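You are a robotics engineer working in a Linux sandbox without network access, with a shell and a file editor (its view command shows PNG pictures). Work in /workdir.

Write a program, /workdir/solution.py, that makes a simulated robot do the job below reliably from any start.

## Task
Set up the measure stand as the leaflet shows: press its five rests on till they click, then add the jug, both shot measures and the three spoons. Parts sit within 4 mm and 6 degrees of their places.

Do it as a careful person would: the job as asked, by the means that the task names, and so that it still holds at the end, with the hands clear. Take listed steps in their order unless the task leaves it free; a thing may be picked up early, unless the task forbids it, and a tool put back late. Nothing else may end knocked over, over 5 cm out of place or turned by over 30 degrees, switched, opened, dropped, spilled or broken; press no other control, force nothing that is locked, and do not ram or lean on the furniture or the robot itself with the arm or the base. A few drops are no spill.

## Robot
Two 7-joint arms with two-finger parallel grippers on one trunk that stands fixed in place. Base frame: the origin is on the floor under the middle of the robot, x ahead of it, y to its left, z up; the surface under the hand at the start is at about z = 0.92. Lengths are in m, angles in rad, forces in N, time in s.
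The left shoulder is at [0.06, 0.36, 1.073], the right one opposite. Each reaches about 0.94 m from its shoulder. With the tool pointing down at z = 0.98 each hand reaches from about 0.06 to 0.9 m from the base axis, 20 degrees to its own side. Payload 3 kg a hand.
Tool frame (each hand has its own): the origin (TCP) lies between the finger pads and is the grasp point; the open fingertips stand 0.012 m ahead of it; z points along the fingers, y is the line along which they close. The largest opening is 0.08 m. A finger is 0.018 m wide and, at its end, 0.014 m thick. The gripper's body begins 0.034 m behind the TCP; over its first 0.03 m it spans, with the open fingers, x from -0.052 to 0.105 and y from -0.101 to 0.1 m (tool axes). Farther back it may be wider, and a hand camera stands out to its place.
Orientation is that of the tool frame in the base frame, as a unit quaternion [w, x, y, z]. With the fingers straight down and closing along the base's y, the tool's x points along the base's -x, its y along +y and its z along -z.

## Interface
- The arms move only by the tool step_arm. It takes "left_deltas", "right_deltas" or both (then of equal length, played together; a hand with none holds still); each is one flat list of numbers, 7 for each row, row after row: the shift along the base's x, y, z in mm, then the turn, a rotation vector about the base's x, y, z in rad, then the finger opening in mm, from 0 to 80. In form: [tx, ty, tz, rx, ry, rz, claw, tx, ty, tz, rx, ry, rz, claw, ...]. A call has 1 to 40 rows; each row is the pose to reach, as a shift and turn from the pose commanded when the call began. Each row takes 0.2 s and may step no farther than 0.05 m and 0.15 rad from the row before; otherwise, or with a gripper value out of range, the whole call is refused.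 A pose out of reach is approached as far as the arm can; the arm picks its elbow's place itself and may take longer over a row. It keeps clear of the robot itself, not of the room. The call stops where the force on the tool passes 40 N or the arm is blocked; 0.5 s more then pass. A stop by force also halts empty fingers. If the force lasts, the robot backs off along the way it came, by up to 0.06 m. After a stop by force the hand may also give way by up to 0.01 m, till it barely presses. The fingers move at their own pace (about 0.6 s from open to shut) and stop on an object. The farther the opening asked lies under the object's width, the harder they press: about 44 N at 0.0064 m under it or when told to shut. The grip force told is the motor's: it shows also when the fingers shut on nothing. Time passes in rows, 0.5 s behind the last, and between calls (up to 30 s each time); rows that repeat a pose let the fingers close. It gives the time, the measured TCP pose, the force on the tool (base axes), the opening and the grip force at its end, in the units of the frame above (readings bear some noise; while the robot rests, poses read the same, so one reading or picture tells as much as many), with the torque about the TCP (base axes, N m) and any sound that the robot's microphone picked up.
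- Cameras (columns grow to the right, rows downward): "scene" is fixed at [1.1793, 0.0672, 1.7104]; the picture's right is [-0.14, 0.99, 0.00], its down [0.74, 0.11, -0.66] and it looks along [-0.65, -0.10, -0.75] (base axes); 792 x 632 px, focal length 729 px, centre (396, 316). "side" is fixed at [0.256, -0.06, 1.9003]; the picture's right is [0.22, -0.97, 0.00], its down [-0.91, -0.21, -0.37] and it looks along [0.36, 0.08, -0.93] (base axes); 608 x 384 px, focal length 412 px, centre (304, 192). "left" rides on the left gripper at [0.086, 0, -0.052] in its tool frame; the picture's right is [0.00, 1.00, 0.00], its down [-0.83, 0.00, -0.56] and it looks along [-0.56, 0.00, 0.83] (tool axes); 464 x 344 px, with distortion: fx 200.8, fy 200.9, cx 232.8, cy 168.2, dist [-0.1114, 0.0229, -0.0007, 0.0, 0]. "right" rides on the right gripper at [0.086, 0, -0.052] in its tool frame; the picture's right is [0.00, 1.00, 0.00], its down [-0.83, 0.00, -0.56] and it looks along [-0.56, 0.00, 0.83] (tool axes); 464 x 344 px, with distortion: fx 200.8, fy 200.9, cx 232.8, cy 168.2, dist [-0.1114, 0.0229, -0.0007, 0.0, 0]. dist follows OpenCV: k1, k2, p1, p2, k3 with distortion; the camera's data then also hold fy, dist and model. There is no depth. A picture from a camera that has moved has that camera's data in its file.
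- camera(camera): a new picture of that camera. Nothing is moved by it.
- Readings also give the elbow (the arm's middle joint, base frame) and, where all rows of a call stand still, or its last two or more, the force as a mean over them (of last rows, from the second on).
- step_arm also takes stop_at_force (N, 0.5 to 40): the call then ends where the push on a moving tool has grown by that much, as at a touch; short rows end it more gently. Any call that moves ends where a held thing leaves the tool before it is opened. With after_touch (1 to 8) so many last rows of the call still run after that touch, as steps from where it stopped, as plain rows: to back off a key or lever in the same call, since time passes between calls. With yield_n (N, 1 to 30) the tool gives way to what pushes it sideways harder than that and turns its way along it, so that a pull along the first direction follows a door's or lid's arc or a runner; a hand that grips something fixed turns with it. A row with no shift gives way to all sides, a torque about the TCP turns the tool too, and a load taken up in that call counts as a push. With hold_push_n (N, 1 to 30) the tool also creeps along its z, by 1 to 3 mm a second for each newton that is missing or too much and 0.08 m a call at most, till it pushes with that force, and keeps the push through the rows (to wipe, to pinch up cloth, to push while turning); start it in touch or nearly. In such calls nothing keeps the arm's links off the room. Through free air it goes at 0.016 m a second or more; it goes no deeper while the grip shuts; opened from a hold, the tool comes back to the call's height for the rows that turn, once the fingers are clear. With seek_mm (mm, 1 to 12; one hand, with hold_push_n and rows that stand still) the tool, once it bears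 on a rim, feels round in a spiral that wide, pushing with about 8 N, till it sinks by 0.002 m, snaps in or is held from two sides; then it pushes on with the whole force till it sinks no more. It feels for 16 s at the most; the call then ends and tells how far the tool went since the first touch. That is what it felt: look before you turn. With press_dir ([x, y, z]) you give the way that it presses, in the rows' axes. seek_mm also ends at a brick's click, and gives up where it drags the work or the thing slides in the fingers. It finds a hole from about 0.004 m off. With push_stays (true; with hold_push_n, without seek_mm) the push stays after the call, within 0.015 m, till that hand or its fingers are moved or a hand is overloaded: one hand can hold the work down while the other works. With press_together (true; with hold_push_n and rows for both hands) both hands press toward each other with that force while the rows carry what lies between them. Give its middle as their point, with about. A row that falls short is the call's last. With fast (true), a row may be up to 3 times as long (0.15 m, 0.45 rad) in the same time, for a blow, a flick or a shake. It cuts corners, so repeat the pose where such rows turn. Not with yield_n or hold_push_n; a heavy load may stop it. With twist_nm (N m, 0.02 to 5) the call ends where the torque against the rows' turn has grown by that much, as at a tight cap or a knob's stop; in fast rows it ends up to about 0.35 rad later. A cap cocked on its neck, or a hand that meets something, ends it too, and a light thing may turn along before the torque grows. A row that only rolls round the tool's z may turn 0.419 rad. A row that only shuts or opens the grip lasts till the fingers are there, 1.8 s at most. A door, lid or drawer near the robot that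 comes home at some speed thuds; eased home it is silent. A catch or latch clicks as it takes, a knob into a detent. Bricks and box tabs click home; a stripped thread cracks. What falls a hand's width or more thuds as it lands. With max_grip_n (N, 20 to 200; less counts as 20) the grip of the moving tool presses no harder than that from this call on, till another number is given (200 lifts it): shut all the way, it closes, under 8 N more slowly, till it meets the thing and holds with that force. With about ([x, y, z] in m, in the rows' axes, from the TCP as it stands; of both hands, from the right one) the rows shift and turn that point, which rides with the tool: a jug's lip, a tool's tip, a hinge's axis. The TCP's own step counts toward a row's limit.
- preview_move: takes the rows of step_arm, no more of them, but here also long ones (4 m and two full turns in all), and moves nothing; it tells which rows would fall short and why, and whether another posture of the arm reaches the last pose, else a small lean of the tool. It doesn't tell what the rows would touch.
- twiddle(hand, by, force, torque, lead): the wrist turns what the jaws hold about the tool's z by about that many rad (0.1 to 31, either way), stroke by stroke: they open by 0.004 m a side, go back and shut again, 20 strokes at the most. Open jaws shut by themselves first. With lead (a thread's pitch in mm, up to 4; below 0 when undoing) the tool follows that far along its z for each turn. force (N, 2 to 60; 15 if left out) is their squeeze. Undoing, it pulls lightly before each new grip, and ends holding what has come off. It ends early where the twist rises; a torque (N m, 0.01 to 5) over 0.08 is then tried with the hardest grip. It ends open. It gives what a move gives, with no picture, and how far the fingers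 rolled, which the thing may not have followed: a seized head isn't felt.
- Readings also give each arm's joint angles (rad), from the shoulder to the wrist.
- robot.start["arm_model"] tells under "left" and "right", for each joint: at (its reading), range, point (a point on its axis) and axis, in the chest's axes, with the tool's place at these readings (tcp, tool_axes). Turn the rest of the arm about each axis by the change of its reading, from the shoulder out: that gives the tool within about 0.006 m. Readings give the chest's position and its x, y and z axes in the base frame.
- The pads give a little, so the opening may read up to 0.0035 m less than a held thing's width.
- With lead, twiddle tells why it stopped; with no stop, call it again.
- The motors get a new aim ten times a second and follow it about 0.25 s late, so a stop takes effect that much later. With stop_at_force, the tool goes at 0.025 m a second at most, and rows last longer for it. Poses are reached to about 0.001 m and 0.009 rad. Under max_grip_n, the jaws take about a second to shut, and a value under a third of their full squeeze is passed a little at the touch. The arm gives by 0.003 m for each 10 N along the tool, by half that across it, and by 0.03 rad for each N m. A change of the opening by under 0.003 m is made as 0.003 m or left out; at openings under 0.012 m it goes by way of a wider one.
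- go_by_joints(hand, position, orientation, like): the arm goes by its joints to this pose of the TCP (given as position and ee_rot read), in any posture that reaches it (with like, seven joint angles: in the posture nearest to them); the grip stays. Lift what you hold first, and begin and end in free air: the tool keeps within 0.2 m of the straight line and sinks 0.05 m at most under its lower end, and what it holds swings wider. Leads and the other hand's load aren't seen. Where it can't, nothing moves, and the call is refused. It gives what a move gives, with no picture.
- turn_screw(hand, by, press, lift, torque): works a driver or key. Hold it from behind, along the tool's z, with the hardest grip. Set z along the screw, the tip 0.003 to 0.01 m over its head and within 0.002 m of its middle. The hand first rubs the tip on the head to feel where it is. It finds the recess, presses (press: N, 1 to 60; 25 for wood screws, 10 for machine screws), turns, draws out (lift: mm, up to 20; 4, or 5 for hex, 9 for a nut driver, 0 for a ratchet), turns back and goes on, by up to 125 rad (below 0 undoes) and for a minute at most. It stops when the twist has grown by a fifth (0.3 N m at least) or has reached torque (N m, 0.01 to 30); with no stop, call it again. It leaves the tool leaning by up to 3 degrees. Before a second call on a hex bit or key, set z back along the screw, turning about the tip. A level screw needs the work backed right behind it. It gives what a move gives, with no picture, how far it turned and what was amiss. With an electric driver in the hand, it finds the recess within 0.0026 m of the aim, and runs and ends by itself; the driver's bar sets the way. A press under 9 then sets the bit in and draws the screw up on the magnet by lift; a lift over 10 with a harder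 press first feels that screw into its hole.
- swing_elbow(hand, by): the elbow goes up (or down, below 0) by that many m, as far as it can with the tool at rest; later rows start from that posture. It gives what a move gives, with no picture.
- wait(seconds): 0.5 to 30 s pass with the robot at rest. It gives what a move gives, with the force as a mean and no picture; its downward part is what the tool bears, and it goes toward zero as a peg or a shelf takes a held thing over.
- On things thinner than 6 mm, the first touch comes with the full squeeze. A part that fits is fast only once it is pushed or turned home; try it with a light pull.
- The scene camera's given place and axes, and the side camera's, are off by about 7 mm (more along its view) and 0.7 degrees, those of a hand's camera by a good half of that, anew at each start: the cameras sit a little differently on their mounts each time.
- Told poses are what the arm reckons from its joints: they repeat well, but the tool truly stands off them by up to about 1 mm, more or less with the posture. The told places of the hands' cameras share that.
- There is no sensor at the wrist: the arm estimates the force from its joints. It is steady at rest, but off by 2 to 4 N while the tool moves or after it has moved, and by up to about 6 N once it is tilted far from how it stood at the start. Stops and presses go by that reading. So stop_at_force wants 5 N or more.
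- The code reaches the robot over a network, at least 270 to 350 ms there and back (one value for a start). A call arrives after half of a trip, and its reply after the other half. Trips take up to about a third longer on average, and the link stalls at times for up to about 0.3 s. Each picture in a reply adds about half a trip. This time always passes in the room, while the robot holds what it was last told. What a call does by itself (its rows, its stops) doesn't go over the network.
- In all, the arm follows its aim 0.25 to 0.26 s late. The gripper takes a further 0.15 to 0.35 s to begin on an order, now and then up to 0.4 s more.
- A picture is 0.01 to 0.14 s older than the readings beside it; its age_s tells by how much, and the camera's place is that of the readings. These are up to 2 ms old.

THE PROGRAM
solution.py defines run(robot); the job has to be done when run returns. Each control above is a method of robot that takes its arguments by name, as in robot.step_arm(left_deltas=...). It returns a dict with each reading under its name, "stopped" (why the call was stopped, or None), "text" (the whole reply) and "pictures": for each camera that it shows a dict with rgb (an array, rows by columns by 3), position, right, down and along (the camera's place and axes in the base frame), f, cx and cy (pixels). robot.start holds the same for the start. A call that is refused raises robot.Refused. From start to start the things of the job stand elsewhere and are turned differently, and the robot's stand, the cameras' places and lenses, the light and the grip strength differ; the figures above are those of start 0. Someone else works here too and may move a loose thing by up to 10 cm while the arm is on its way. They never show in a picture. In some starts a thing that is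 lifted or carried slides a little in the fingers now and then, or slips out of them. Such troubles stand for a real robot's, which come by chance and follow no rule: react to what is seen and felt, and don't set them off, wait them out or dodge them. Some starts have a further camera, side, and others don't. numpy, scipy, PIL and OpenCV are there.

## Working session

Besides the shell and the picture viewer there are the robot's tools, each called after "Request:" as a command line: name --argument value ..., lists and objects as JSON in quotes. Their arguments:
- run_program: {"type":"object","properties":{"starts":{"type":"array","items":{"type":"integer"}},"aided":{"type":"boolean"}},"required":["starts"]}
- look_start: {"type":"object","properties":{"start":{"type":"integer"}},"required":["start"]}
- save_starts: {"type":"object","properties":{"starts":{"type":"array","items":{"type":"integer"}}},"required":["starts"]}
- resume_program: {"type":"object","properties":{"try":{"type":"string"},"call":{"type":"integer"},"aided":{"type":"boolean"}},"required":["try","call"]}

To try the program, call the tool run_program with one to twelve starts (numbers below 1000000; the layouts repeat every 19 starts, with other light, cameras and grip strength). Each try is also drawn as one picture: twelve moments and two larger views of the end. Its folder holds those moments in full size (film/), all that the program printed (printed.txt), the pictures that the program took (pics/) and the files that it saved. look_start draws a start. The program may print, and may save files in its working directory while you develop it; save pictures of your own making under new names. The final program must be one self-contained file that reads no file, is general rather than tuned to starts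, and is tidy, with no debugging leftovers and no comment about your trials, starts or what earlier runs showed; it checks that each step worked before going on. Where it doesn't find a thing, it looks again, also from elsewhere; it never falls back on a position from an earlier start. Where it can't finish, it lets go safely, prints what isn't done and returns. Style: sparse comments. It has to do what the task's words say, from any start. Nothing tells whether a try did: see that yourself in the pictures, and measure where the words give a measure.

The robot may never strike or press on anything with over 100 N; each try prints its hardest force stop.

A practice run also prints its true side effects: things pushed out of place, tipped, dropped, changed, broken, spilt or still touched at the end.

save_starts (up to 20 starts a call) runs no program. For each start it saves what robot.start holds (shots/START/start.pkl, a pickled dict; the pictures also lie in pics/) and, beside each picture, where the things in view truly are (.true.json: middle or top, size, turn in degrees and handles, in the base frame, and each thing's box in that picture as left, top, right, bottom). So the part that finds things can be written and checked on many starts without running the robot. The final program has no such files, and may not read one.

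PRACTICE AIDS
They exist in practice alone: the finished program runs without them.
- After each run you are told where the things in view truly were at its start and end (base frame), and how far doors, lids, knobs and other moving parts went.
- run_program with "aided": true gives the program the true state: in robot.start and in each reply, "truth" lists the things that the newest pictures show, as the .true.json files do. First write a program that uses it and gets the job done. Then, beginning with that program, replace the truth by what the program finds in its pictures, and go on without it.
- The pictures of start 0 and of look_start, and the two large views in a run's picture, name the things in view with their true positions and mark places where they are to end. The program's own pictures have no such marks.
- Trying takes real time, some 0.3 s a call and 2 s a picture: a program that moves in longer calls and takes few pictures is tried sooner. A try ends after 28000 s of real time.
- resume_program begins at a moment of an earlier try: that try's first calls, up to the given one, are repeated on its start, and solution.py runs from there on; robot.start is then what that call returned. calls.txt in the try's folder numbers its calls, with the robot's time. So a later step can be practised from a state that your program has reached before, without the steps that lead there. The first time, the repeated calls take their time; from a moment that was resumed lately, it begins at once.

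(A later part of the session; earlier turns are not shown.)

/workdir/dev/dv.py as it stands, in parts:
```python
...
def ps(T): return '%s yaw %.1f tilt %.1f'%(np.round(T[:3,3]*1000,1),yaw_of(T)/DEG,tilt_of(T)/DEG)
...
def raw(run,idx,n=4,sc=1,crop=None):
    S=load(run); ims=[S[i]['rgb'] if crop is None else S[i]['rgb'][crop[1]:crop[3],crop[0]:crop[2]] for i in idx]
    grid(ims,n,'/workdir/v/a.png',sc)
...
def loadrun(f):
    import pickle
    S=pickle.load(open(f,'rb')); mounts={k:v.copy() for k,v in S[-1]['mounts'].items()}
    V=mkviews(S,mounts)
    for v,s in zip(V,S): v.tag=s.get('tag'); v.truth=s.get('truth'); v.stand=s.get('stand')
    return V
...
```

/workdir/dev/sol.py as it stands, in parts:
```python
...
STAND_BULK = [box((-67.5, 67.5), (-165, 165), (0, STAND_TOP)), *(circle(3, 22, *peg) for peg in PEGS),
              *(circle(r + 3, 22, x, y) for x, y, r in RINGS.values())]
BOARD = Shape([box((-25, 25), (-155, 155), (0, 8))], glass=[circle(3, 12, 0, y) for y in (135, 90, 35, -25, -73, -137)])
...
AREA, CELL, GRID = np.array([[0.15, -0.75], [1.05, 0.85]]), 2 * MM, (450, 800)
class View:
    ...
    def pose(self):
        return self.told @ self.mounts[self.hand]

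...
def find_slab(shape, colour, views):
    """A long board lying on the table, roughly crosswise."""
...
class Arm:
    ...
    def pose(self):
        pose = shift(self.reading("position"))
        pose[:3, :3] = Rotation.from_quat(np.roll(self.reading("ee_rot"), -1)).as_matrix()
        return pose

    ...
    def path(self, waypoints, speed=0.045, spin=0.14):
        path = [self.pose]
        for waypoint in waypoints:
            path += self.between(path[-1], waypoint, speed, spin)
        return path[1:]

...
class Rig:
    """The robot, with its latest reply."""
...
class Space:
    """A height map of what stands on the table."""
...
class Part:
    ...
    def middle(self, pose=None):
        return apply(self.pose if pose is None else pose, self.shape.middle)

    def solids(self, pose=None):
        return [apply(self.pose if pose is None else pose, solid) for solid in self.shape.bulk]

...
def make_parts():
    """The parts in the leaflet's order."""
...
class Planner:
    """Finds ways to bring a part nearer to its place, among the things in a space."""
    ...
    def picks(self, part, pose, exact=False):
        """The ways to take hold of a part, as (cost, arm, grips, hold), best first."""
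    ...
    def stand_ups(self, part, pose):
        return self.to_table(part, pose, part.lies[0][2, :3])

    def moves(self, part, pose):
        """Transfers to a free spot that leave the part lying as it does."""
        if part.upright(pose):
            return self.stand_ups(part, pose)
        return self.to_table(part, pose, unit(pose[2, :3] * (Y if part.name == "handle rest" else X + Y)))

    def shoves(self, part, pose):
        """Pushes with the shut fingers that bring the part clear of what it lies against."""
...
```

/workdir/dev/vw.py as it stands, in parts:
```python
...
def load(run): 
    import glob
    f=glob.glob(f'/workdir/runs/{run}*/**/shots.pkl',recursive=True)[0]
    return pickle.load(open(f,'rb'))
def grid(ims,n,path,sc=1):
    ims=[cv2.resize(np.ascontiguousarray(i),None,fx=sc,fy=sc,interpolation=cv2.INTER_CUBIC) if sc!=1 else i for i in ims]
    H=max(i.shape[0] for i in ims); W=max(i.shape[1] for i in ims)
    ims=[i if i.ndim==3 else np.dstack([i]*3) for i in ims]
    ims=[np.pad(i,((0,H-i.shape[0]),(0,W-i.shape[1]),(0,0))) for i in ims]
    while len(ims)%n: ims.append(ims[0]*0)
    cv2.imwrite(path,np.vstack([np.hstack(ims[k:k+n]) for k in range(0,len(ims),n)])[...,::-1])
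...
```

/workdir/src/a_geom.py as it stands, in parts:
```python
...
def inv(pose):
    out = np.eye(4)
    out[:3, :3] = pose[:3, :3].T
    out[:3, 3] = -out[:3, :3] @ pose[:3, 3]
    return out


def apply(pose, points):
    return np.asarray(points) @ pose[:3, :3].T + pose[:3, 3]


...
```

```bash
cd /workdir && cat src/h_plan.py; for f in dev/dbg.py dev/dv.py dev/t_cal.py dev/t_find.py dev/t_close.py dev/t_plan.py dev/lay.py truth.py dev/exp.sh; do echo "#### $f"; cat $f; done; echo; cat /tmp/e3.py
```

```text
# ---------------------------------------------------------------- planning

Transfer = collections.namedtuple("Transfer", "cost part arm grips hold goal final")
Shove = collections.namedtuple("Shove", "cost part arm start push")


class Planner:
    """Finds ways to bring a part nearer to its place, among the things in a space."""

    def __init__(self, space, stand, arms):
        self.space, self.stand, self.arms = space, stand, arms

    def hindrance(self, arm, poses, grips, steepest):
        """What speaks against each of these tool poses; infinite where it cannot be taken."""
        lean, twist = tilt_of(poses @ DOWN), np.abs(arm.twist(poses))
        cost = 2 * lean + twist / 4 + 4 * np.maximum(twist - 2.2, 0) + 12 * np.maximum(arm.stretch(poses) - 0.88, 0)
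        cost[~arm.reaches(poses) | (lean > steepest * DEG) | (twist > 2.7)] = np.inf
        fingers = np.vstack([finger_points(grips.width), finger_points(grips.opening)])
        for points, steps in ((fingers, ((2, 1.6, 1), (1, 1.4, 2), (0, 1.2, np.inf))),
                              (BODY, ((4, 5, 1), (2, 3, np.inf)))):
            doubtful = np.flatnonzero(np.isfinite(cost))
            for margin, room, penalty in steps:
                if len(doubtful):
                    doubtful = doubtful[self.space.room_at(poses[doubtful], points, margin) < room * MM]
                    cost[doubtful] += penalty
        return cost

    def picks(self, part, pose, exact=False):
        """The ways to take hold of a part, as (cost, arm, grips, hold), best first."""
        found = []
        for grips in part.grips(pose[2, :3]):
            if exact and not grips.exact:
                continue
            for arm, penalty in self.arms:
                costs = self.hindrance(arm, pose @ grips.poses, grips, 45) + grips.costs + penalty
                found += [(costs[i], arm, grips, grips.poses[i]) for i in np.argsort(costs)[:60] if costs[i] < np.inf]
        return sorted(found, key=first)

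    def best_goals(self, part, picks, goals_for, steepest, final):
        found = []
        for cost, arm, grips, hold in picks:
            if len(found) > 5 and cost > sorted(plan.cost for plan in found)[5]:
                break
            goals, extra = goals_for(arm, hold)
            costs = cost + extra + self.hindrance(arm, goals @ hold, grips, steepest)
            found += [Transfer(costs[i], part, arm, grips, hold, goals[i], final)
                      for i in np.argsort(costs)[:1 if final else 4] if costs[i] < np.inf]
        return sorted(found, key=first)

    def finals(self, part, pose):
        """Transfers straight to the part's place."""
        goals = self.stand @ part.place @ np.array(part.likenesses())

        def goals_for(arm, hold):
            return goals, np.abs(yaw_of(goals @ hold @ DOWN)) / 2

        return self.best_goals(part, self.picks(part, pose, True), goals_for, 22 if part.clicks else 35, True)

    def free_spots(self, part, pose):
        """Roomy spots on the table near the part, which both hands reach if possible."""
        free = cv2.distanceTransform((self.space.heights == 0).astype(np.uint8), cv2.DIST_L2, 5) * CELL
        spots = apply(self.stand, [(x, y, 0) for x in np.arange(-0.36, -0.1, 0.02) for y in np.arange(-0.3, 0.45, 0.02)])
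        room = free[tuple(((spots[:, :2] - AREA[0]) / CELL).astype(int).T)] - min(part.shape.radius, 0.1)
        cost = np.linalg.norm(spots - part.middle(pose), axis=1) * 6 + np.maximum(0.09 - room, 0) * 60
        for arm, _ in self.arms:
            reach = np.linalg.norm((spots - arm.shoulder)[:, :2], axis=1)
            cost += np.maximum(reach - 0.68, 0) * 20 + np.maximum(0.4 - reach, 0) * 30
        cost[room < 0.02] = np.inf
        chosen = []
        for i in np.argsort(cost):
            if cost[i] < np.inf and len(chosen) < 3 and all(np.linalg.norm(spots[i] - s) > 0.07 for s in chosen):
                chosen.append(spots[i])
        return chosen

    def to_table(self, part, pose, up):
        """Transfers to a free spot, after which the part's direction up is vertical."""
        spots = self.free_spots(part, pose)
        if not spots:
            return []
        level = swing(pose[:3, :3] @ up, Z) @ shift(-pose[:3, 3]) @ pose
        quarter_turn = up @ pose[2, :3] < 0.7
        yaws = wrap(np.arange(24) * np.pi / 12)
        places = np.array([shift(spot) @ turn(Z * yaw) for spot in spots for yaw in yaws])
        extra = np.concatenate([rank + np.abs(yaws) / 3 for rank in range(len(spots))])

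        def goals_for(arm, hold):
            along = (level @ hold)[:3, 2]
            rest = turn(unit(np.cross(along, -Z)) * 4 * DEG * quarter_turn) @ level
            return places @ part.laid(rest, part.shape.middle), extra

        return self.best_goals(part, self.picks(part, pose), goals_for, 74, False)

    def stand_ups(self, part, pose):
        return self.to_table(part, pose, part.lies[0][2, :3])

    def moves(self, part, pose):
        """Transfers to a free spot that leave the part lying as it does."""
        if part.upright(pose):
            return self.stand_ups(part, pose)
        return self.to_table(part, pose, unit(pose[2, :3] * (Y if part.name == "handle rest" else X + Y)))

    def shoves(self, part, pose):
        """Pushes with the shut fingers that bring the part clear of what it lies against."""
        found, points = [], apply(pose, part.skin)
        fingers, middle = finger_points(0), part.middle(pose)
        for angle in yaw_of(pose) + np.arange(16) * np.pi / 8:
            way = turn(Z * angle)[:3, 0]
            if min(self.space.room(points + way * d, 0) for d in (0.006, 0.014, 0.024)) < -0.003:
                continue
            behind = middle + way * (((points - middle) @ way).min() - 0.013)
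            after = self.picks(part, shift(way * 0.02) @ pose)
            for (arm, penalty), yaw in itertools.product(self.arms, (angle, angle + np.pi)):
                path = np.array([tool_pose(behind + way * d, yaw) for d in (0, 0.008, 0.016, 0.024)])
                room = min(self.space.room_at(path, fingers, 1).min() - 0.002, self.space.room_at(path, BODY, 3).min() - 0.004)
                start = shift(-Z * room) @ path[0]
                overlap = points[:, 2].max() - (start[2, 3] - 0.012)
                if after and overlap > 0.004 and arm.reaches(start) and abs(arm.twist(start)) < 2.5:
                    cost = after[0][0] + penalty + abs(arm.twist(start)) / 4 - 100 * min(overlap, 0.01)
                    found.append(Shove(cost, part, arm, start, way * 0.024))
        return sorted(found, key=first)

    def plans(self, part):
        """All ways on, the most direct first."""
        pose = part.pose
        if part.upright(pose):
            yield from self.finals(part, pose)[:6]
        else:
            yield from (plan for plan in self.stand_ups(part, pose)[:8] if self.finals(part, plan.goal))
        onward = self.finals if part.upright(pose) else self.stand_ups
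        yield from (plan for plan in self.moves(part, pose)[:16] if onward(part, plan.goal))
        yield from self.shoves(part, pose)[:3]


#### dev/dbg.py

import pickle as _pk, time as _time
_SHOTS=[]
_vi=View.__init__
def _vinit(self,picture,hand,tool,gap,mounts):
    _vi(self,picture,hand,tool,gap,mounts); self.idx=len(_SHOTS)
    _SHOTS.append(dict(picture,hand=hand,tcp=tool[:3,3].copy(),R=tool[:3,:3].copy(),gap=gap,mounts={k:v.copy() for k,v in mounts.items()}))
View.__init__=_vinit
def _save(): _pk.dump(_SHOTS,open('shots.pkl','wb'))
def ps(T): return '%s yaw %.1f tilt %.1f'%(np.round(T[:3,3]*1000,1),yaw_of(T)/DEG,tilt_of(T)/DEG)
def say(tag,arm):
    r=arm.rig.reply
    extra=[l for l in r['text'].split('\n') if not l.startswith(('left_','right_','chest','time','left joints','right joints'))]
    print(tag,ps(arm.pose@DOWN),'F',r[arm.hand+'_force'],'gap',arm.gap,'gf',r[arm.hand+'_grasp_force'],'|',r['stopped'],extra,[k for k in r if not k.startswith(('left','right','chest')) and k not in('time','text','stopped','pictures','truth')])
def tr(robot,name,cams=('scene','side')):
    out=[]
    for c in cams:
        try: out=[t for t in robot.camera(camera=c)['truth'] if t['name']==name]
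        except robot.Refused: pass
        if out: break
    print('  truth',name,[(t['centre'],t['yaw'],t['tilt']) for t in out]); return out
#### dev/dv.py
import sys; sys.path.insert(0,'/workdir/dev')
from sol import *
from vw import load, grid
def mkviews(S,mounts=None):
    mounts=mounts or {'left':np.eye(4),'right':np.eye(4)}
    V=[]
    for s in S:
        T=np.eye(4); T[:3,:3]=s['R']; T[:3,3]=s['tcp']
        V.append(View(s,s['hand'],T,s.get('gap',0.08),mounts))
    return V
def show(view,items,sc=3,crop=True,pad=12,gam=1.0,size=None,base=None):
    im=(np.clip((view.rgb if base is None else np.dstack([base]*3))*0.85,0,1)**gam*255).astype('uint8').copy()
    im[~view.clear]=(im[~view.clear]*0.7+np.array([0,0,70])).astype('uint8')
    C=[Contour(s,p,view) for s,p in items]
    uv=np.vstack([c.uv for c in C]) if C else np.zeros((0,2))
    x0,y0,x1,y1=0,0,*SIZE
    if crop and len(uv):
        x0,y0=np.maximum(uv.min(0).astype(int)-pad,0); x1,y1=np.minimum(uv.max(0).astype(int)+pad,SIZE)
    if size: sc=min(size[0]/(x1-x0),size[1]/(y1-y0))
    im=cv2.resize(im[y0:y1,x0:x1],None,fx=sc,fy=sc,interpolation=cv2.INTER_CUBIC)
    for p in uv: cv2.circle(im,tuple(np.round(((p-[x0,y0]+0.5)*sc-0.5)*8).astype(int)),8,(255,0,255),-1,cv2.LINE_AA,3)
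    return im
def fitshape(make,p0,obs,free=None,iters=6,calib=False,reaches=(3,3,2,2,1.5,1.5),pw=0.02,colour=None):
    """obs: list of [pose,views,slack]; shape params by finite differences on nearest contour"""
    from scipy.spatial import cKDTree
    p=dict(p0); keys=free or list(p); priors=[o[0] for o in obs]
    for reach in reaches:
        sh=make(**p); alt=[make(**{**p,k:p[k]+0.2}) for k in keys]
        n=len(keys); N=n+6*len(obs)+12; A=np.zeros((N,N)); b=np.zeros(N)
        A[:n,:n]+=np.eye(n)*pw; b[:n]-=pw*np.array([p[k]-p0[k] for k in keys])
        mounts=obs[0][1][0].mounts
        for j,h in enumerate(HANDS):
            a=n+6*len(obs)+6*j; st=spread(.5,5)**-2.0*(1 if calib else 1e9)
            A[a:a+6,a:a+6]+=np.diag(st); b[a:a+6]-=st*offset(np.eye(4),mounts[h])*calib
        res=[]
        for i,(pose,views,slack) in enumerate(obs):
            a=n+6*i; A[a:a+6,a:a+6]+=np.diag(slack**-2.0); b[a:a+6]-=slack**-2.0*offset(priors[i],pose)
            for v in views:
                c=Contour(sh,pose,v,2.0)
                if len(c.uv)<4: continue
                g,s=c.search(v,reach,colour); w=s**2/(1+(g/(0.45*reach))**2)**2
                J=np.zeros((len(g),N))
                for k,al in enumerate(alt):
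                    c2=Contour(al,pose,v,0.5)
                    d,ix=cKDTree(np.c_[c2.points*2000,c2.normal*3]).query(np.c_[c.points*2000,c.normal*3])
                    J[:,k]=((c2.uv[ix]-c.uv)*c.normal).sum(1)/0.2*(d<2)
                J[:,a:a+6]=np.c_[np.cross(c.points-pose[:3,3],c.pull),c.pull]
                m=n+6*len(obs)+6*HANDS.index(v.hand)
                J[:,m:m+6]=-np.c_[np.cross(c.seen,c.pull_seen),c.pull_seen]
                A+=(J.T*w)@J; b+=(J.T*w)@g; res.append((np.sum(w*g*g),np.sum(w),len(w)))
        st=np.linalg.solve(A,b)
        for k,key in enumerate(keys): p[key]+=st[k]
        for i,o in enumerate(obs): o[0]=nudge(o[0],st[n+6*i:n+6*i+6])
        if calib:
            for j,h in enumerate(HANDS):
                a=n+6*len(obs)+6*j; mounts[h]=mounts[h]@nudge(np.eye(4),st[a:a+6])
    r=np.sum(res,0); print('rms',np.sqrt(r[0]/r[1]).round(3),'w',(r[1]/r[2]).round(2),{k:round(float(p[k]),2) for k in keys})
    return p
def ps(T): return '%s yaw %.1f tilt %.1f'%(np.round(T[:3,3]*1000,1),yaw_of(T)/DEG,tilt_of(T)/DEG)
def pm(m): return {h:(np.round(offset(np.eye(4),m[h])[:3]/DEG,2).tolist(),np.round(m[h][:3,3]*1000,2).tolist()) for h in m}
def raw(run,idx,n=4,sc=1,crop=None):
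    S=load(run); ims=[S[i]['rgb'] if crop is None else S[i]['rgb'][crop[1]:crop[3],crop[0]:crop[2]] for i in idx]
    grid(ims,n,'/workdir/v/a.png',sc)
import glob as _g
def loadrun(f):
    import pickle
    S=pickle.load(open(f,'rb')); mounts={k:v.copy() for k,v in S[-1]['mounts'].items()}
    V=mkviews(S,mounts)
    for v,s in zip(V,S): v.tag=s.get('tag'); v.truth=s.get('truth'); v.stand=s.get('stand')
    return V
def mosaic(V,h,step=0.0015):
    L=[v.from_above(v.rgb,TABLE+h) for v in V]
    im=sum(a*w[...,None] for a,w in L)/(sum(w for _,w in L)[...,None]+1e-3)
    return (np.clip(im*0.85,0,1)*255).astype('uint8')[::-1,::-1]
#### dev/t_cal.py
import sys; sys.path.insert(0,'/workdir/dev')
from dv import *
import pickle,time
def cal(V):
    V[0].mounts[V[0].hand]=np.eye(4)
    G=[g for g in (find_slab(STAND,"walnut",[v]) for v in V) if g is not None]; S=nudge(G[0],np.median([offset(G[0],g) for g in G],0))
    outline=Shape(STAND.solids)
    sl=spread((0.05,0.05,3),(10,10,0.7)); pr=S.copy(); pr[2,3]=TABLE
    S=fit(outline,S,V,sl,(16,12,8,6,4),'walnut',True,pr)
    S=fit(outline,S,V,sl,(4,3),'dark',True,pr)
    S=fit(STAND,S,V,sl,(4,3,2,2,1.5,1.5),'dark',True,pr)
    return S
if __name__=='__main__':
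  for f in sorted(_f for _f in __import__('glob').glob('runs/00[89]*/shots.pkl')):
    SS=pickle.load(open(f,'rb')); M={}
    for hand in HANDS:
        V=mkviews([s for s in SS if s['tag']=='calib' and s['hand']==hand]); t=time.time()
        S=cal(V); M[hand]=V[0].mounts[hand]
        print(f[5:16],hand[0],ps(S),np.round(offset(np.eye(4),M[hand])*1000,1),np.round([agreement(STAND,S,[v]) for v in V],2),round(time.time()-t,1))
        for s in SS:
            if s['tag']=='calib' and s['hand']==hand: s['stand']=S
    SS[-1]['mounts']=M; pickle.dump(SS,open(f,'wb'))
#### dev/t_find.py
import sys; sys.path.insert(0,'/workdir/dev'); sys.path.insert(0,'/workdir')
from dv import *
from truth import truth
import glob,time,re
TN={'fork rest':'brass fork rest','handle rest':'notched handle rest','small cup':'small spoon cup','large cup':'large spoon cup','tablespoon':'measuring tablespoon','teaspoon':'measuring teaspoon','bar spoon':'bar spoon','single measure':'single shot measure','double measure':'double shot measure','jug':'measuring jug'}
def err(part,pose,T):
    m=part.middle(pose); return min(np.linalg.norm((m-t['centre'])[:2]) for t in T if t['name']==TN[part.name])*1000
def one(f):
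    n=int(re.search(r'start(\d+)',f)[1])
    if sys.argv[1:] and str(n) not in sys.argv[1:]: return
    T=truth(n%19); A=loadrun(f); V=[v for v in A if v.tag=='survey']; S=A[0].stand
    B=find_slab(BOARD,'beech',V); line='%d B%s '%(n,[np.round((B[:2,3]-t['centre'][:2])*1000).tolist() for t in T if 'board' in t['name']])
    sp=Space(S,[apply(B,BOARD.solids[0]),apply(S,STAND_BULK[0])]); t=time.time()
    for part in make_parts()[1:]:
        F=sorted(part.sightings(V,sp),key=lambda x:-x[0]); good=[a for a,p in F if err(part,p,T)<9]; bad=[a for a,p in F if err(part,p,T)>=9]
        line+='%s %s/%d '%(part.name[:2],','.join('%d'%(100*a) for a in good[:2 if 'fork' in part.name else 1]),100*max(bad+[0]))
    print(line,'%.0fs'%(time.time()-t),flush=True)
if __name__=='__main__':
    from multiprocessing import Pool
    Pool(2).map(one,sorted(glob.glob('/workdir/runs/00[89]*/shots.pkl')),1)
#### dev/t_close.py
import sys; sys.path.insert(0,'/workdir/dev'); sys.path.insert(0,'/workdir')
from t_find import *
import pickle
def one(f):
    n=int(re.search(r'start(\d+)',f)[1]); A=loadrun(f); out=[]; line='%d '%n
    P={TN[p.name]:p for p in make_parts()}
    C=[v for v in A if v.truth]; S=A[0].stand; B=find_slab(BOARD,'beech',[v for v in A if v.tag=='survey']); sp=Space(S,[apply(B,BOARD.solids[0]),apply(S,STAND_BULK[0])])
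    for i in range(0,len(C),3):
        V=C[i:i+3]; t=V[0].truth; part=P[t['name']]
        if len(sys.argv)>1 and not any(k in part.name for k in sys.argv[1:]): continue
        foot=np.array([*t['centre'][:2],TABLE+(0.006 if part.clicks else 0)])
        if not part.clicks:
            k=-1 if 'jug' in part.name else 1; R=turn(Z*(t['yaw']+90)*DEG); foot=foot+R[:3,:3]@(part.shape.pivot-part.shape.middle)*[1,1,0]
        a,p=part.around(foot,V,sp,0.012,True)
        e=(part.middle(p)-t['centre'])*1000
        line+='%s %.2f(%d,%d,%d t%d) '%(part.name[:2],a,*e.round(),round(tilt_of(p)/DEG-t['tilt']))
        out.append((f,A.index(V[0]),part.name,p,a))
    print(line,flush=True); return out
if __name__=='__main__':
    from multiprocessing import Pool
    R=sum(Pool(2).map(one,sorted(glob.glob('/workdir/runs/00[89]*/shots.pkl'))),[])
    if len(sys.argv)==1: pickle.dump(R,open('/workdir/dev/close.pkl','wb'))
#### dev/t_plan.py
import sys; sys.path.insert(0,'/workdir/dev'); sys.path.insert(0,'/workdir')
from t_find import *
import pickle,types
class FakeRobot: start=pickle.load(open('/workdir/shots/0/start.pkl','rb'))
R=pickle.load(open('/workdir/dev/close.pkl','rb'))
def desc(pl):
    if isinstance(pl,Shove): return 'SHOVE%s(%.1f)'%(pl.arm.hand[0],pl.cost)
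    a=pl.part.pose@pl.hold; b=pl.goal@pl.hold
    return '%s%s(%.1f l%d>%d)'%('F' if pl.final else 'U' if pl.part.upright(pl.goal) and not pl.part.upright(pl.part.pose) else 'M',pl.arm.hand[0],pl.cost,tilt_of(a@DOWN)/DEG,tilt_of(b@DOWN)/DEG)
def one(f):
    n=int(re.search(r'start(\d+)',f)[1])
    if sys.argv[1:] and str(n) not in sys.argv[1:]: return
    A=loadrun(f); S=A[0].stand; B=find_slab(BOARD,'beech',[v for v in A if v.tag=='survey'])
    rig=Rig(FakeRobot); parts=make_parts(); t=time.time(); out=''
    for g,i,name,p,a in sorted(R,key=lambda r:-r[3][1,3]):
        if g==f: [q for q in parts if q.name==name and q.pose is None][0].pose=p
    for part in parts:
        if part.pose is None: continue
        out+=' | '+part.name[:2]+' '
        for k in range(5):
            sp=Space(S,[apply(S,s) for s in STAND_BULK]+[apply(B,s) for s in BOARD.bulk]+[s for q in parts if q is not part and q.pose is not None for s in q.solids()])
            pl=next(Planner(sp,S,[(a,0) for a in rig.arms.values()]).plans(part),None)
            if pl is None: out+='NONE!!!'; part.pose=S@part.place; break
            out+=desc(pl)
            if isinstance(pl,Shove): part.pose=shift(pl.push*0.85)@part.pose
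            else:
                part.pose=pl.goal
                if pl.final: break
    print(n,out,'%.0fs'%(time.time()-t),flush=True)
if __name__=='__main__':
    from multiprocessing import Pool
    Pool(2).map(one,sorted(glob.glob('/workdir/runs/00[89]*/shots.pkl')),1)
#### dev/lay.py
import sys; sys.path.insert(0,'/workdir')
from truth import truth
short={'walnut measure stand':'S','measuring jug':'jug','double shot measure':'dbl','single shot measure':'sgl','measuring tablespoon':'tb','measuring teaspoon':'ts','bar spoon':'bar','brass fork rest':'F','large spoon cup':'LC','small spoon cup':'SC','notched handle rest':'HR','narrow parts board':'B'}
for i in map(int,sys.argv[1:]):
    T=truth(i); S=[t for t in T if t['name'].startswith('walnut')][0]['centre']
    print(i,i%19,S[:2])
    for grp in (('F','LC','SC','HR','B'),('jug','dbl','sgl','tb','ts','bar')):
        print('    ',' '.join('%s(%d,%d,%d y%d t%d)'%(short[t['name']],(t['centre'][0]-S[0])*1000,(t['centre'][1]-S[1])*1000,(t['centre'][2]-.92)*1000,t['yaw'],t['tilt']) for t in T if short.get(t['name']) in grp))
#### truth.py
import json,glob
def truth(i):
    T=[]
    for c in ['scene','side','left','right']:
        try: d=json.load(open(f'/workdir/shots/{i}/pics/000_{c}.true.json'))
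        except FileNotFoundError: continue
        for t in d['things']:
            if not any(t['name']==u['name'] and t['centre']==u['centre'] for u in T): T.append(t)
    return T
#### dev/exp.sh
#!/bin/bash
cd /workdir; ./build.sh; cat dev/dbg.py $1 >> solution.py

def travel(arm,space,goal):
    start=arm.pose
    h=space.safe_height([start]+arm.between(start,goal,0.015,0.08),arm.opening)
    way=[at_height(start,h),at_height(goal,h),goal]
    r=arm.move(*way)
    e=distance(arm.pose,goal)
    if r['stopped'] or e[0]>0.004: print('SHORT',e,r['stopped'],ps(goal@DOWN))
def vantage(arm,space,point,sights,lean=0):
    d=point-arm.shoulder; az=np.arctan2(d[1],d[0])
    for yaw,pitch in ((0,lean),(0,0),(az,-0.2),(az,-0.4),(az,-0.6)):
        poses=[shift(point)@turn(Z*yaw)@turn(Y*pitch)@shift(np.array(s))@DOWN for s in sights]
        poses=[at_height(p,space.safe_height(p,0.08)) for p in poses]
        if arm.reaches(np.array(poses)).all(): return poses
CLOSE=((0.04,0.045,0.075),(0.04,-0.045,0.075),(-0.03,0,0.075))
def calibrate(rig,hand):
    a=rig.arms[hand]; s=a.side
    a.move(tool_pose([0.55,0.08*s,1.18],0,0.1)); V=[rig.look(hand)]
    S=find_slab(STAND,'walnut',V); print('stand',ps(S))
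    c=apply(S,[-0.07,0.03*s,0.15])
    for d,yaw,pitch,roll in (((0,0,0),-1.3,0,0),((0,0,0),0,0,0),((0,0,0),1.3,0,0),((0.04,0.07*s,-0.04),0,-0.35,0),((0.04,-0.05*s,-0.03),0,0,0.3*-s)):
        a.move(tool_pose(c+d,yaw,pitch,roll)); V.append(rig.look(hand))
    sl=spread((0.05,0.05,3),(10,10,0.7)); pr=S.copy(); pr[2,3]=TABLE
    S=fit(Shape(STAND.solids),S,V,sl,(14,10,8,6,4,3),'dark',True,pr)
    S=fit(STAND,S,V,sl,(4,3,2,2,1.5,1.5),'dark',True,pr)
    print(hand,ps(S),np.round(offset(np.eye(4),rig.mounts[hand])*1000,1),[float(round(agreement(STAND,S,[v]),2)) for v in V])
    for q in _SHOTS[-6:]: q['tag']='calib'; q['stand']=S
    return S
def run(robot):
    rig=Rig(robot)
    T=[t for t in robot.start['truth'] if any(k in t['name'] for k in ('measur','spoon','rest')) and 'stand' not in t['name']]
    T=list({(t['name'],tuple(t['centre'])):t for t in T}.values())
    solids=[np.array(t['centre'])*[1,1,0]+circle(max(t['size'][:2])*500 if 'bar' not in t['name'] else 20,t['foot_top_z'][1]*1000) for t in T]
    rig.arms['right'].move(tool_pose([0.35,-0.55,1.22]))
    for hand in ('left','right'):
        a=rig.arms[hand]; S=calibrate(rig,hand); space=Space(S,solids+[apply(S,STAND.solids[0]+Z*0.008)])
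        ys=[y for y in np.arange(-0.29,0.56,0.14) if (S[1,3]+y>0.05)==(hand=='left')]
        pts=[(-0.19,y) for y in ys[::a.side]]+[(0.03,y) for y in ys[::-a.side]]
        for x,y in pts:
            P=vantage(a,space,apply(S,[x,y,0]),[(0.02,0,0.19)],0.15)
            if P is None: print('no vantage',x,y); continue
            travel(a,space,P[0]); rig.look(hand); _SHOTS[-1]['tag']='survey'
        for t in sorted(T,key=lambda t:t['centre'][1]):
            c=np.array(t['centre'])
            if (c[1]>0.02)!=(hand=='left'): continue
            k=1.6 if 'jug' in t['name'] or 'bar' in t['name'] else 1.2 if 'double' in t['name'] else 1
            P=vantage(a,space,c,np.array(CLOSE)*k+[-0.086*(k-1),0,0.052*(k-1)])
            if P is None: print('no vantage',t['name']); continue
            for p in P: travel(a,space,p); rig.look(hand); _SHOTS[-1]['tag']=t['name']; _SHOTS[-1]['truth']=t
        if hand=='left': travel(a,space,tool_pose([0.35,0.55,1.22]))
    here=a.pose; rows=[]
    for p in (tool_pose([0.33,0,1.0],0,-0.5),tool_pose([0.33,0,0.96],0,1.2),tool_pose([0.33,0,0.96],1.57,1.2),tool_pose([0.95,0,0.96],1.57,0)):
        st=offset(here,p); rows+=[*(st[3:]/MM),*st[:3],80]
    r=robot.preview_move(right_deltas=[float(x) for x in rows]); print({k:v for k,v in r.items() if not k.startswith(('left_','right_','chest','truth'))})
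    _save()
```

View /workdir/start0/pics/000_scene.png

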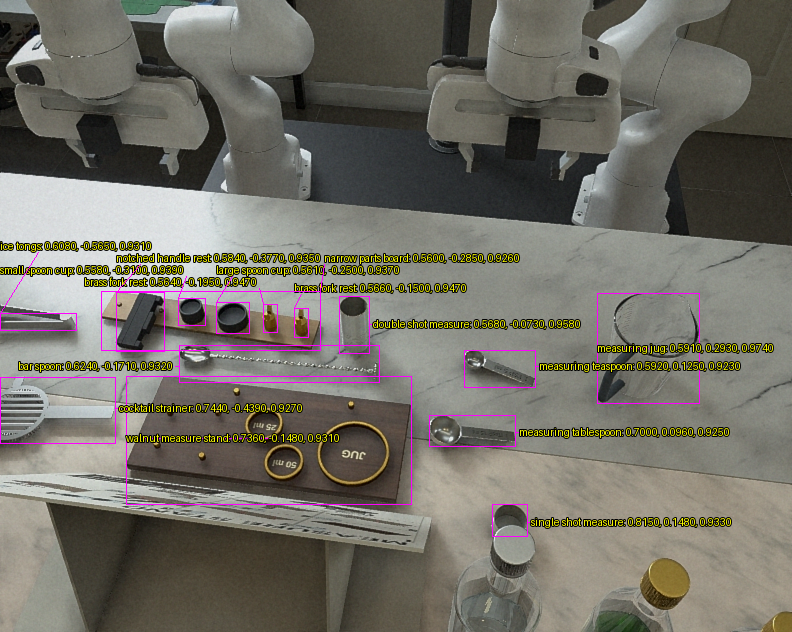

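```bash
cd /workdir && ls runs runs/002* runs/002*/pics | head -80; export OMP_NUM_THREADS=1; python dev/lay.py $(seq 0 18)
```

```text
runs:
002_start0
003_start13
004_start1
005_start0
006_start4
008_start23
008_start33
009_start19
009_start20
009_start21
009_start24
009_start25
009_start27
009_start30
009_start31
009_start34
009_start36

runs/002_start0:
calls.txt
film
film.png
pics
printed.txt
shots.pkl
solution.py

runs/002_start0/pics:
000_left.json
000_left.png
000_right.json
000_right.png
000_scene.json
000_scene.png
000_side.json
000_side.png
004_right.json
004_right.png
006_right.json
006_right.png
008_right.json
008_right.png
011_right.json
011_right.png
013_right.json
013_right.png
016_right.json
016_right.png
018_right.json
018_right.png
020_right.json
020_right.png
023_right.json
023_right.png
025_right.json
025_right.png
027_right.json
027_right.png
0 0 [0.736, -0.148]
     F(-170,-2,26 y-93 t0) F(-172,-47,26 y-93 t0) LC(-174,-102,17 y-93 t0) SC(-177,-162,18 y-93 t0) HR(-152,-229,15 y-3 t90) B(-175,-136,6 y-93 t0)
     jug(-145,440,53 y142 t0) dbl(-168,75,37 y-113 t0) sgl(78,296,13 y16 t0) tb(-36,244,5 y-81 t12) ts(-144,273,3 y-103 t9) bar(-111,-23,12 y-90 t0)
1 1 [0.636, 0.002]
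     F(-215,27,8 y-174 t90) F(-166,-6,16 y-179 t90) LC(-192,-67,17 y-65 t0) SC(-198,-182,18 y40 t0) HR(-151,-290,13 y-82 t111) B(-174,-127,6 y-90 t0)
     jug(-75,512,53 y148 t0) dbl(-174,90,37 y-78 t0) sgl(51,349,13 y21 t0) tb(-65,264,5 y-89 t12) ts(-151,220,3 y-114 t9) bar(-94,-39,12 y-88 t0)
2 2 [0.736, 0.002]
     F(-166,54,8 y-110 t90) F(-173,-37,26 y-90 t0) LC(-173,-92,17 y-90 t0) SC(-204,-149,17 y-79 t28) HR(-158,-229,15 y26 t90) B(-173,-127,6 y-90 t0)
     jug(-86,491,53 y-26 t0) dbl(-158,122,37 y-85 t0) sgl(-27,354,13 y103 t0) tb(-62,242,5 y-93 t12) ts(-138,230,3 y-94 t9) bar(-97,-11,12 y-93 t0)
3 3 [0.686, -0.148]
     F(-178,-5,26 y-92 t0) F(-180,-50,26 y-92 t0) LC(-181,-105,17 y-92 t0) SC(-184,-165,18 y-92 t0) HR(-154,-262,14 y-2 t87) B(-183,-139,6 y-92 t0)
     jug(-131,439,53 y26 t0) dbl(-163,87,37 y-87 t0) sgl(123,284,13 y-145 t0) tb(13,263,5 y-63 t12) ts(-137,211,3 y-50 t9) bar(-101,-55,12 y-95 t0)
4 4 [0.736, -0.048]
     F(-170,-10,16 y163 t90) F(-211,-197,8 y179 t90) LC(-186,-66,17 y144 t0) SC(-173,-152,18 y-90 t0) HR(-169,-244,15 y-72 t90) B(-173,-127,6 y-90 t0)
     jug(-52,433,53 y-139 t0) dbl(-160,105,37 y-83 t0) sgl(60,257,13 y126 t0) tb(-73,266,5 y-90 t12) ts(-175,195,3 y-117 t9) bar(-99,-10,12 y-89 t0)
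5 5 [0.636, 0.002]
     F(-174,8,26 y-90 t0) F(-138,-196,8 y-2 t90) LC(-195,-78,17 y-73 t0) SC(-174,-152,18 y-90 t0) HR(-211,-264,12 y-174 t72) B(-174,-127,6 y-90 t0)
     jug(-87,470,53 y176 t0) dbl(-180,122,37 y-116 t0) sgl(134,311,13 y115 t0) tb(0,258,5 y-101 t12) ts(-155,258,3 y-92 t9) bar(-92,-30,12 y-89 t0)
6 6 [0.736, 0.052]
     F(-177,15,26 y-90 t0) F(-203,-37,16 y141 t90) LC(-177,-84,17 y-90 t0) SC(-176,-145,18 y-90 t0) HR(-176,-224,24 y0 t0) B(-176,-120,6 y-90 t0)
     jug(-147,420,53 y145 t0) dbl(-162,78,37 y-102 t0) sgl(5,418,13 y14 t0) tb(24,229,5 y-70 t12) ts(-129,268,3 y-77 t9) bar(-95,-12,12 y-95 t0)
7 7 [0.636, -0.148]
     F(-150,43,8 y54 t90) F(-174,-35,26 y-93 t0) LC(-176,-89,17 y-93 t0) SC(-179,-149,18 y-93 t0) HR(-163,-234,15 y-33 t90) B(-178,-124,6 y-93 t0)
     jug(-69,382,53 y-148 t0) dbl(-176,104,37 y-85 t0) sgl(125,315,13 y-20 t0) tb(-54,223,5 y-86 t12) ts(-160,201,3 y-88 t9) bar(-100,-9,12 y-93 t0)
8 8 [0.736, 0.052]
     F(-215,-281,8 y154 t90) F(-173,-37,26 y-90 t0) LC(-173,-92,17 y-90 t0) SC(-173,-152,18 y-90 t0) HR(-145,-224,14 y0 t85) B(-173,-127,6 y-90 t0)
     jug(25,389,53 y-47 t0) dbl(-167,81,37 y-95 t0) sgl(-171,365,13 y15 t0) tb(-52,224,5 y-86 t12) ts(-128,276,3 y-92 t9) bar(-96,-19,12 y-93 t0)
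9 9 [0.636, -0.148]
     F(-202,34,16 y-159 t90) F(-184,-16,26 y-90 t0) LC(-184,-71,17 y-90 t0) SC(-184,-131,18 y-90 t0) HR(-183,-211,24 y0 t0) B(-184,-106,6 y-90 t0)
     jug(77,426,53 y64 t0) dbl(-162,90,37 y-104 t0) sgl(-161,372,13 y90 t0) tb(-21,251,5 y-63 t12) ts(-121,246,3 y-75 t9) bar(-107,12,12 y-89 t0)
10 10 [0.636, -0.098]
     F(-160,17,16 y-136 t90) F(-174,-37,26 y-90 t0) LC(-174,-92,17 y-90 t0) SC(-174,-175,18 y-76 t0) HR(-147,-269,15 y0 t83)
     jug(-25,503,53 y-141 t0) dbl(-172,80,37 y-105 t0) sgl(98,257,13 y86 t0) tb(6,282,5 y-57 t12) ts(-134,241,3 y-80 t9) bar(-101,-59,12 y-92 t0)
11 11 [0.736, -0.098]
     F(-205,-204,8 y135 t90) F(-206,-27,8 y-170 t90) LC(-170,-94,17 y-90 t0) SC(-169,-154,18 y-90 t0) HR(-169,-234,24 y0 t0) B(-170,-129,6 y-90 t0)
     jug(24,524,53 y-18 t0) dbl(-170,102,37 y-101 t0) sgl(98,349,13 y31 t0) tb(22,227,5 y-74 t12) ts(-59,275,3 y-95 t9) bar(-100,3,12 y-95 t0)
12 12 [0.686, -0.048]
     F(-177,5,26 y-92 t0) F(-151,-264,8 y-11 t90) LC(-181,-93,17 y-92 t0) SC(-183,-153,18 y-92 t0) HR(-185,-233,24 y-2 t0) B(-182,-128,6 y-92 t0)
     jug(-18,397,53 y113 t0) dbl(-170,72,37 y-93 t0) sgl(25,256,13 y-167 t0) tb(-39,225,5 y-87 t12) ts(-170,210,3 y-47 t9) bar(-102,-27,12 y-89 t0)
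13 13 [0.686, -0.048]
     F(-166,45,8 y-32 t90) F(-162,-43,16 y46 t90) LC(-180,-95,17 y-91 t0) SC(-180,-155,18 y-91 t0) HR(-181,-236,24 y-1 t0) B(-180,-131,6 y-91 t0)
     jug(-149,412,53 y-33 t0) dbl(-175,106,37 y-72 t0) sgl(55,322,13 y56 t0) tb(-63,226,5 y-81 t12) ts(-186,235,3 y-73 t9) bar(-90,-13,12 y-92 t0)
14 14 [0.636, 0.052]
     F(-126,46,8 y-151 t90) F(-232,87,8 y0 t90) LC(-140,-192,15 y-19 t17) SC(-206,-196,16 y99 t25) HR(-177,-297,11 y-88 t75) B(-174,-127,6 y-90 t0)
     jug(-110,501,53 y35 t0) dbl(-167,97,37 y-77 t0) sgl(136,261,13 y-88 t0) tb(27,281,5 y-50 t12) ts(-114,267,3 y-114 t9) bar(-95,-12,12 y-95 t0)
15 15 [0.686, -0.098]
     F(-174,8,26 y-90 t0) F(-174,-37,26 y-90 t0) LC(-188,-230,17 y-79 t0) SC(-174,-152,18 y-90 t0) HR(-205,-285,13 y-151 t69) B(-174,-127,6 y-90 t0)
     jug(65,388,53 y3 t0) dbl(-181,115,37 y-119 t0) sgl(21,268,13 y-127 t0) tb(-41,235,5 y-91 t12) ts(-104,263,3 y-85 t9) bar(-93,-24,12 y-93 t0)
16 16 [0.686, 0.002]
     F(-174,8,26 y-90 t0) F(-174,-37,26 y-90 t0) LC(-174,-92,17 y-90 t0) SC(-174,-152,18 y-90 t0) HR(-207,-217,14 y180 t84) B(-174,-127,6 y-90 t0)
     jug(-17,466,53 y34 t0) dbl(-179,89,37 y-93 t0) sgl(63,330,13 y-162 t0) tb(-16,278,5 y-69 t12) ts(-119,211,3 y-69 t9) bar(-107,-4,12 y-88 t0)
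17 17 [0.636, -0.098]
     F(-157,40,8 y61 t90) F(-196,-19,16 y-122 t90) LC(-176,-95,17 y-90 t0) SC(-177,-155,18 y-90 t0) HR(-153,-224,15 y55 t90)
     jug(-158,455,53 y47 t0) dbl(-179,99,37 y-93 t0) sgl(34,309,13 y-176 t0) tb(-33,239,5 y-85 t12) ts(-189,229,3 y-68 t9) bar(-95,-12,12 y-95 t0)
18 18 [0.686, 0.052]
     F(-170,33,26 y-92 t0) F(-172,-11,26 y-92 t0) LC(-174,-67,17 y-92 t0) SC(-177,-126,18 y-92 t0) HR(-202,-187,15 y-178 t90) B(-176,-102,6 y-92 t0)
     jug(-37,461,53 y177 t0) dbl(-179,118,37 y-80 t0) sgl(77,306,13 y118 t0) tb(-52,245,5 y-95 t12) ts(-134,271,3 y-101 t9) bar(-92,-23,12 y-91 t0)
```

```bash
cd /workdir && export OMP_NUM_THREADS=1; python -c "
import sys; sys.path.insert(0,'dev')
from dv import *
S=load('002_start0'); print(len(S))
raw('002_start0',range(len(S)),4,0.8)
" 2>&1 | tail -3; cat dev/vw.py
```

```text
11
import pickle,cv2,numpy as np
def load(run): 
    import glob
    f=glob.glob(f'/workdir/runs/{run}*/**/shots.pkl',recursive=True)[0]
    return pickle.load(open(f,'rb'))
def grid(ims,n,path,sc=1):
    ims=[cv2.resize(np.ascontiguousarray(i),None,fx=sc,fy=sc,interpolation=cv2.INTER_CUBIC) if sc!=1 else i for i in ims]
    H=max(i.shape[0] for i in ims); W=max(i.shape[1] for i in ims)
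    ims=[i if i.ndim==3 else np.dstack([i]*3) for i in ims]
    ims=[np.pad(i,((0,H-i.shape[0]),(0,W-i.shape[1]),(0,0))) for i in ims]
    while len(ims)%n: ims.append(ims[0]*0)
    cv2.imwrite(path,np.vstack([np.hstack(ims[k:k+n]) for k in range(0,len(ims),n)])[...,::-1])
def proj(p,P):
    Q=np.asarray(P,float)-p['position']; z=Q@p['along']; x=Q@p['right']/z; y=Q@p['down']/z
    if 'dist' in p:
        k1,k2,p1,p2,k3=p['dist']; r=x*x+y*y; g=1+k1*r+k2*r*r+k3*r**3
        x,y=x*g+2*p1*x*y+p2*(r+2*x*x),y*g+p1*(r+2*y*y)+2*p2*x*y
    return np.stack([x*p['f']+p['cx'],y*p.get('fy',p['f'])+p['cy']],-1)
def ray(p,u,v):
    x0=(np.asarray(u,float)-p['cx'])/p['f']; y0=(np.asarray(v,float)-p['cy'])/p.get('fy',p['f']); x,y=x0,y0
    if 'dist' in p:
        k1,k2,p1,p2,k3=p['dist']
        for _ in range(30):
            r=x*x+y*y; g=1+k1*r+k2*r*r+k3*r**3
            x,y=(x0-2*p1*x*y-p2*(r+2*x*x))/g,(y0-p1*(r+2*y*y)-2*p2*x*y)/g
    d=p['along']+np.multiply.outer(x,p['right'])+np.multiply.outer(y,p['down'])
    return d/np.linalg.norm(d,axis=-1,keepdims=True)
def atz(p,u,v,z):
    d=ray(p,u,v); return p['position']+d*((z-p['position'][2])/d[...,2:3])
def rect(p,c,ex,ey,w,h,res):
    u,v=np.meshgrid((np.arange(w)-w/2)*res,(np.arange(h)-h/2)*res)
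    U=proj(p,np.asarray(c)+u[...,None]*np.asarray(ex)+v[...,None]*np.asarray(ey)).astype('f')
    return cv2.remap(np.ascontiguousarray(p['rgb']),U[...,0],U[...,1],cv2.INTER_CUBIC)
```

View /workdir/v/a.png

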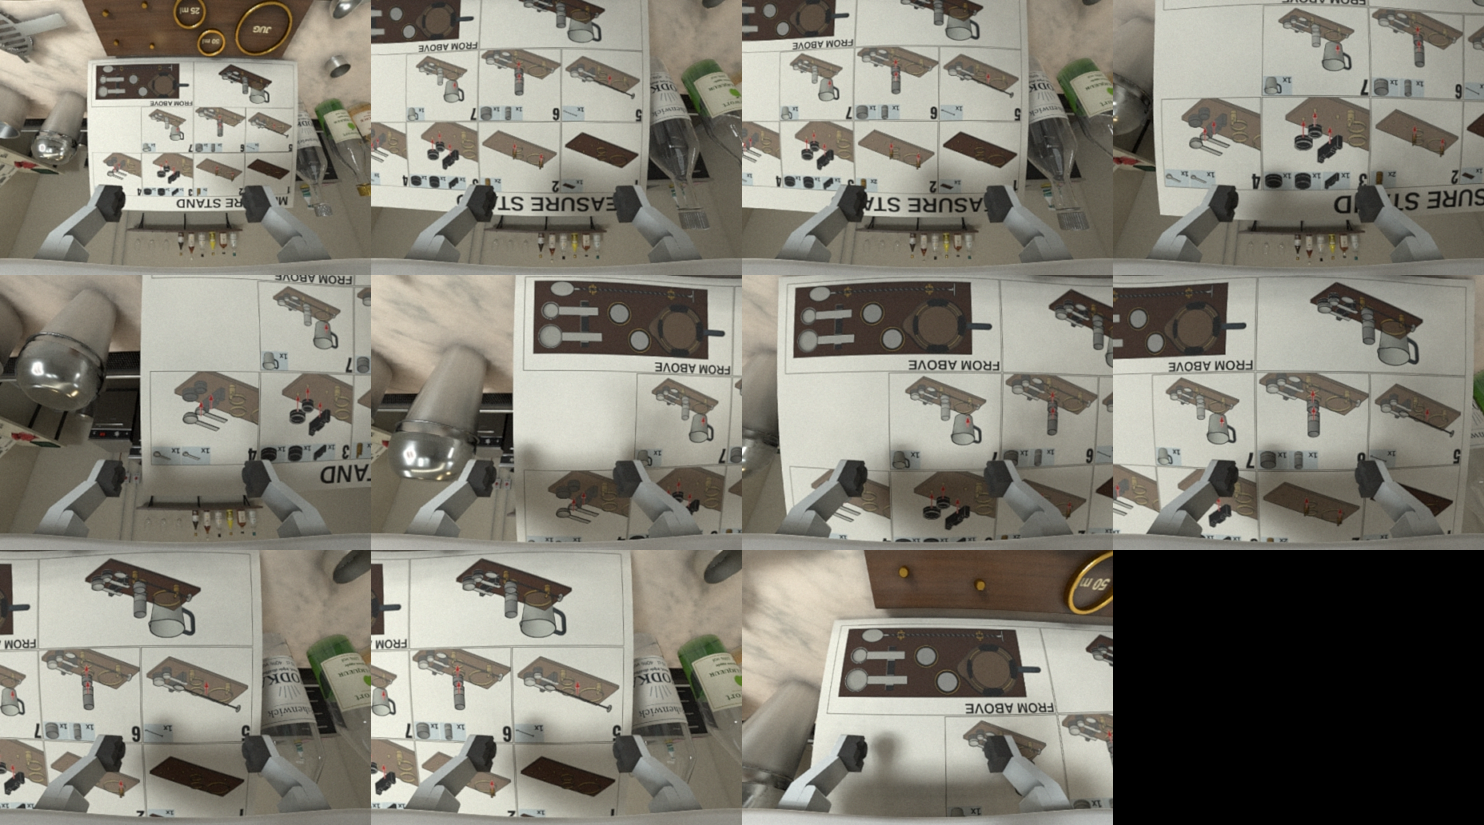

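```bash
cd /workdir && export OMP_NUM_THREADS=1; cat > dev/t_pl2.py <<'EOF'
import sys; sys.path.insert(0,'/workdir/dev'); sys.path.insert(0,'/workdir')
from dv import *
import pickle,glob
class FakeRobot: start=pickle.load(open('/workdir/shots/0/start.pkl','rb'))
R=pickle.load(open('/workdir/dev/close.pkl','rb'))
def scene(n):
    f=glob.glob(f'/workdir/runs/00[89]_start{n}/shots.pkl')[0]
    A=loadrun(f); S=A[0].stand; B=find_slab(BOARD,'beech',[v for v in A if v.tag=='survey'])
    parts=make_parts()
    for g,i,name,p,a in sorted(R,key=lambda r:-r[3][1,3]):
        if g==f: [q for q in parts if q.name==name and q.pose is None][0].pose=p
    return A,S,B,parts
def planner(S,B,parts,part):
    sp=Space(S,[apply(S,s) for s in STAND_BULK]+[apply(B,s) for s in BOARD.bulk]+[s for q in parts if q is not part and q.pose is not None for s in q.solids()])
    return Planner(sp,S,[(a,0) for a in Rig(FakeRobot).arms.values()])
def hmap(P,part,half=60):
    c=((part.middle()[:2]-AREA[0])/CELL).astype(int)
    im=np.dstack([np.clip(P.space.heights*5000,0,255).astype('uint8')]*3)
    for p in apply(part.pose,part.skin): im[tuple(((p[:2]-AREA[0])/CELL+.5).astype(int))]=(255,160,0)
    return im[c[0]-half:c[0]+half,c[1]-half:c[1]+half][::-1,::-1]
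EOF
python - <<'EOF'
import sys; sys.path.insert(0,'/workdir/dev')
from t_pl2 import *
ims=[]
for n,k in ((24,1),(30,0),(30,1),(31,1),(36,0),(36,1),(20,2)):
    A,S,B,parts=scene(n)
    for q in parts[:k]: q.pose=S@q.place
    part=parts[k]; P=planner(S,B,parts,part)
    print(n,k,ps(inv(S)@part.pose),np.round(part.pose[2,:3],2),'picks',len(P.picks(part,part.pose)),'ups',len(P.stand_ups(part,part.pose)),'moves',len(P.moves(part,part.pose)),'shoves',len(P.shoves(part,part.pose)))
    ims.append(hmap(P,part))
grid(ims,4,'v/a.png',2.5)
EOF
```

```text
24 1 [-139.7 -176.8    7.1] yaw -28.9 tilt 88.4 [-0.46  0.89  0.03] picks 0 ups 0 moves 0 shoves 0
30 0 [-210.1  -10.4    9.6] yaw 36.0 tilt 90.0 [ 0.44  0.9  -0.  ] picks 0 ups 0 moves 0 shoves 11
30 1 [-204.3 -224.2    9.2] yaw -178.9 tilt 89.4 [0.01 1.   0.01] picks 0 ups 0 moves 0 shoves 0
31 1 [-149.8 -245.5    8.8] yaw -38.3 tilt 89.3 [-0.46  0.89  0.01] picks 0 ups 0 moves 0 shoves 0
36 0 [-142.2   30.8    9.5] yaw -92.6 tilt 89.5 [0.46 0.89 0.01] picks 0 ups 0 moves 0 shoves 0
36 1 [-213.7   -9.2   16.7] yaw 65.7 tilt 89.5 [0.14 0.99 0.01] picks 160 ups 0 moves 296 shoves 25
20 2 [-152.  -275.    19.4] yaw 7.3 tilt 112.3 [-0.01  0.93 -0.38] picks 0 ups 0 moves 0 shoves 0
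```

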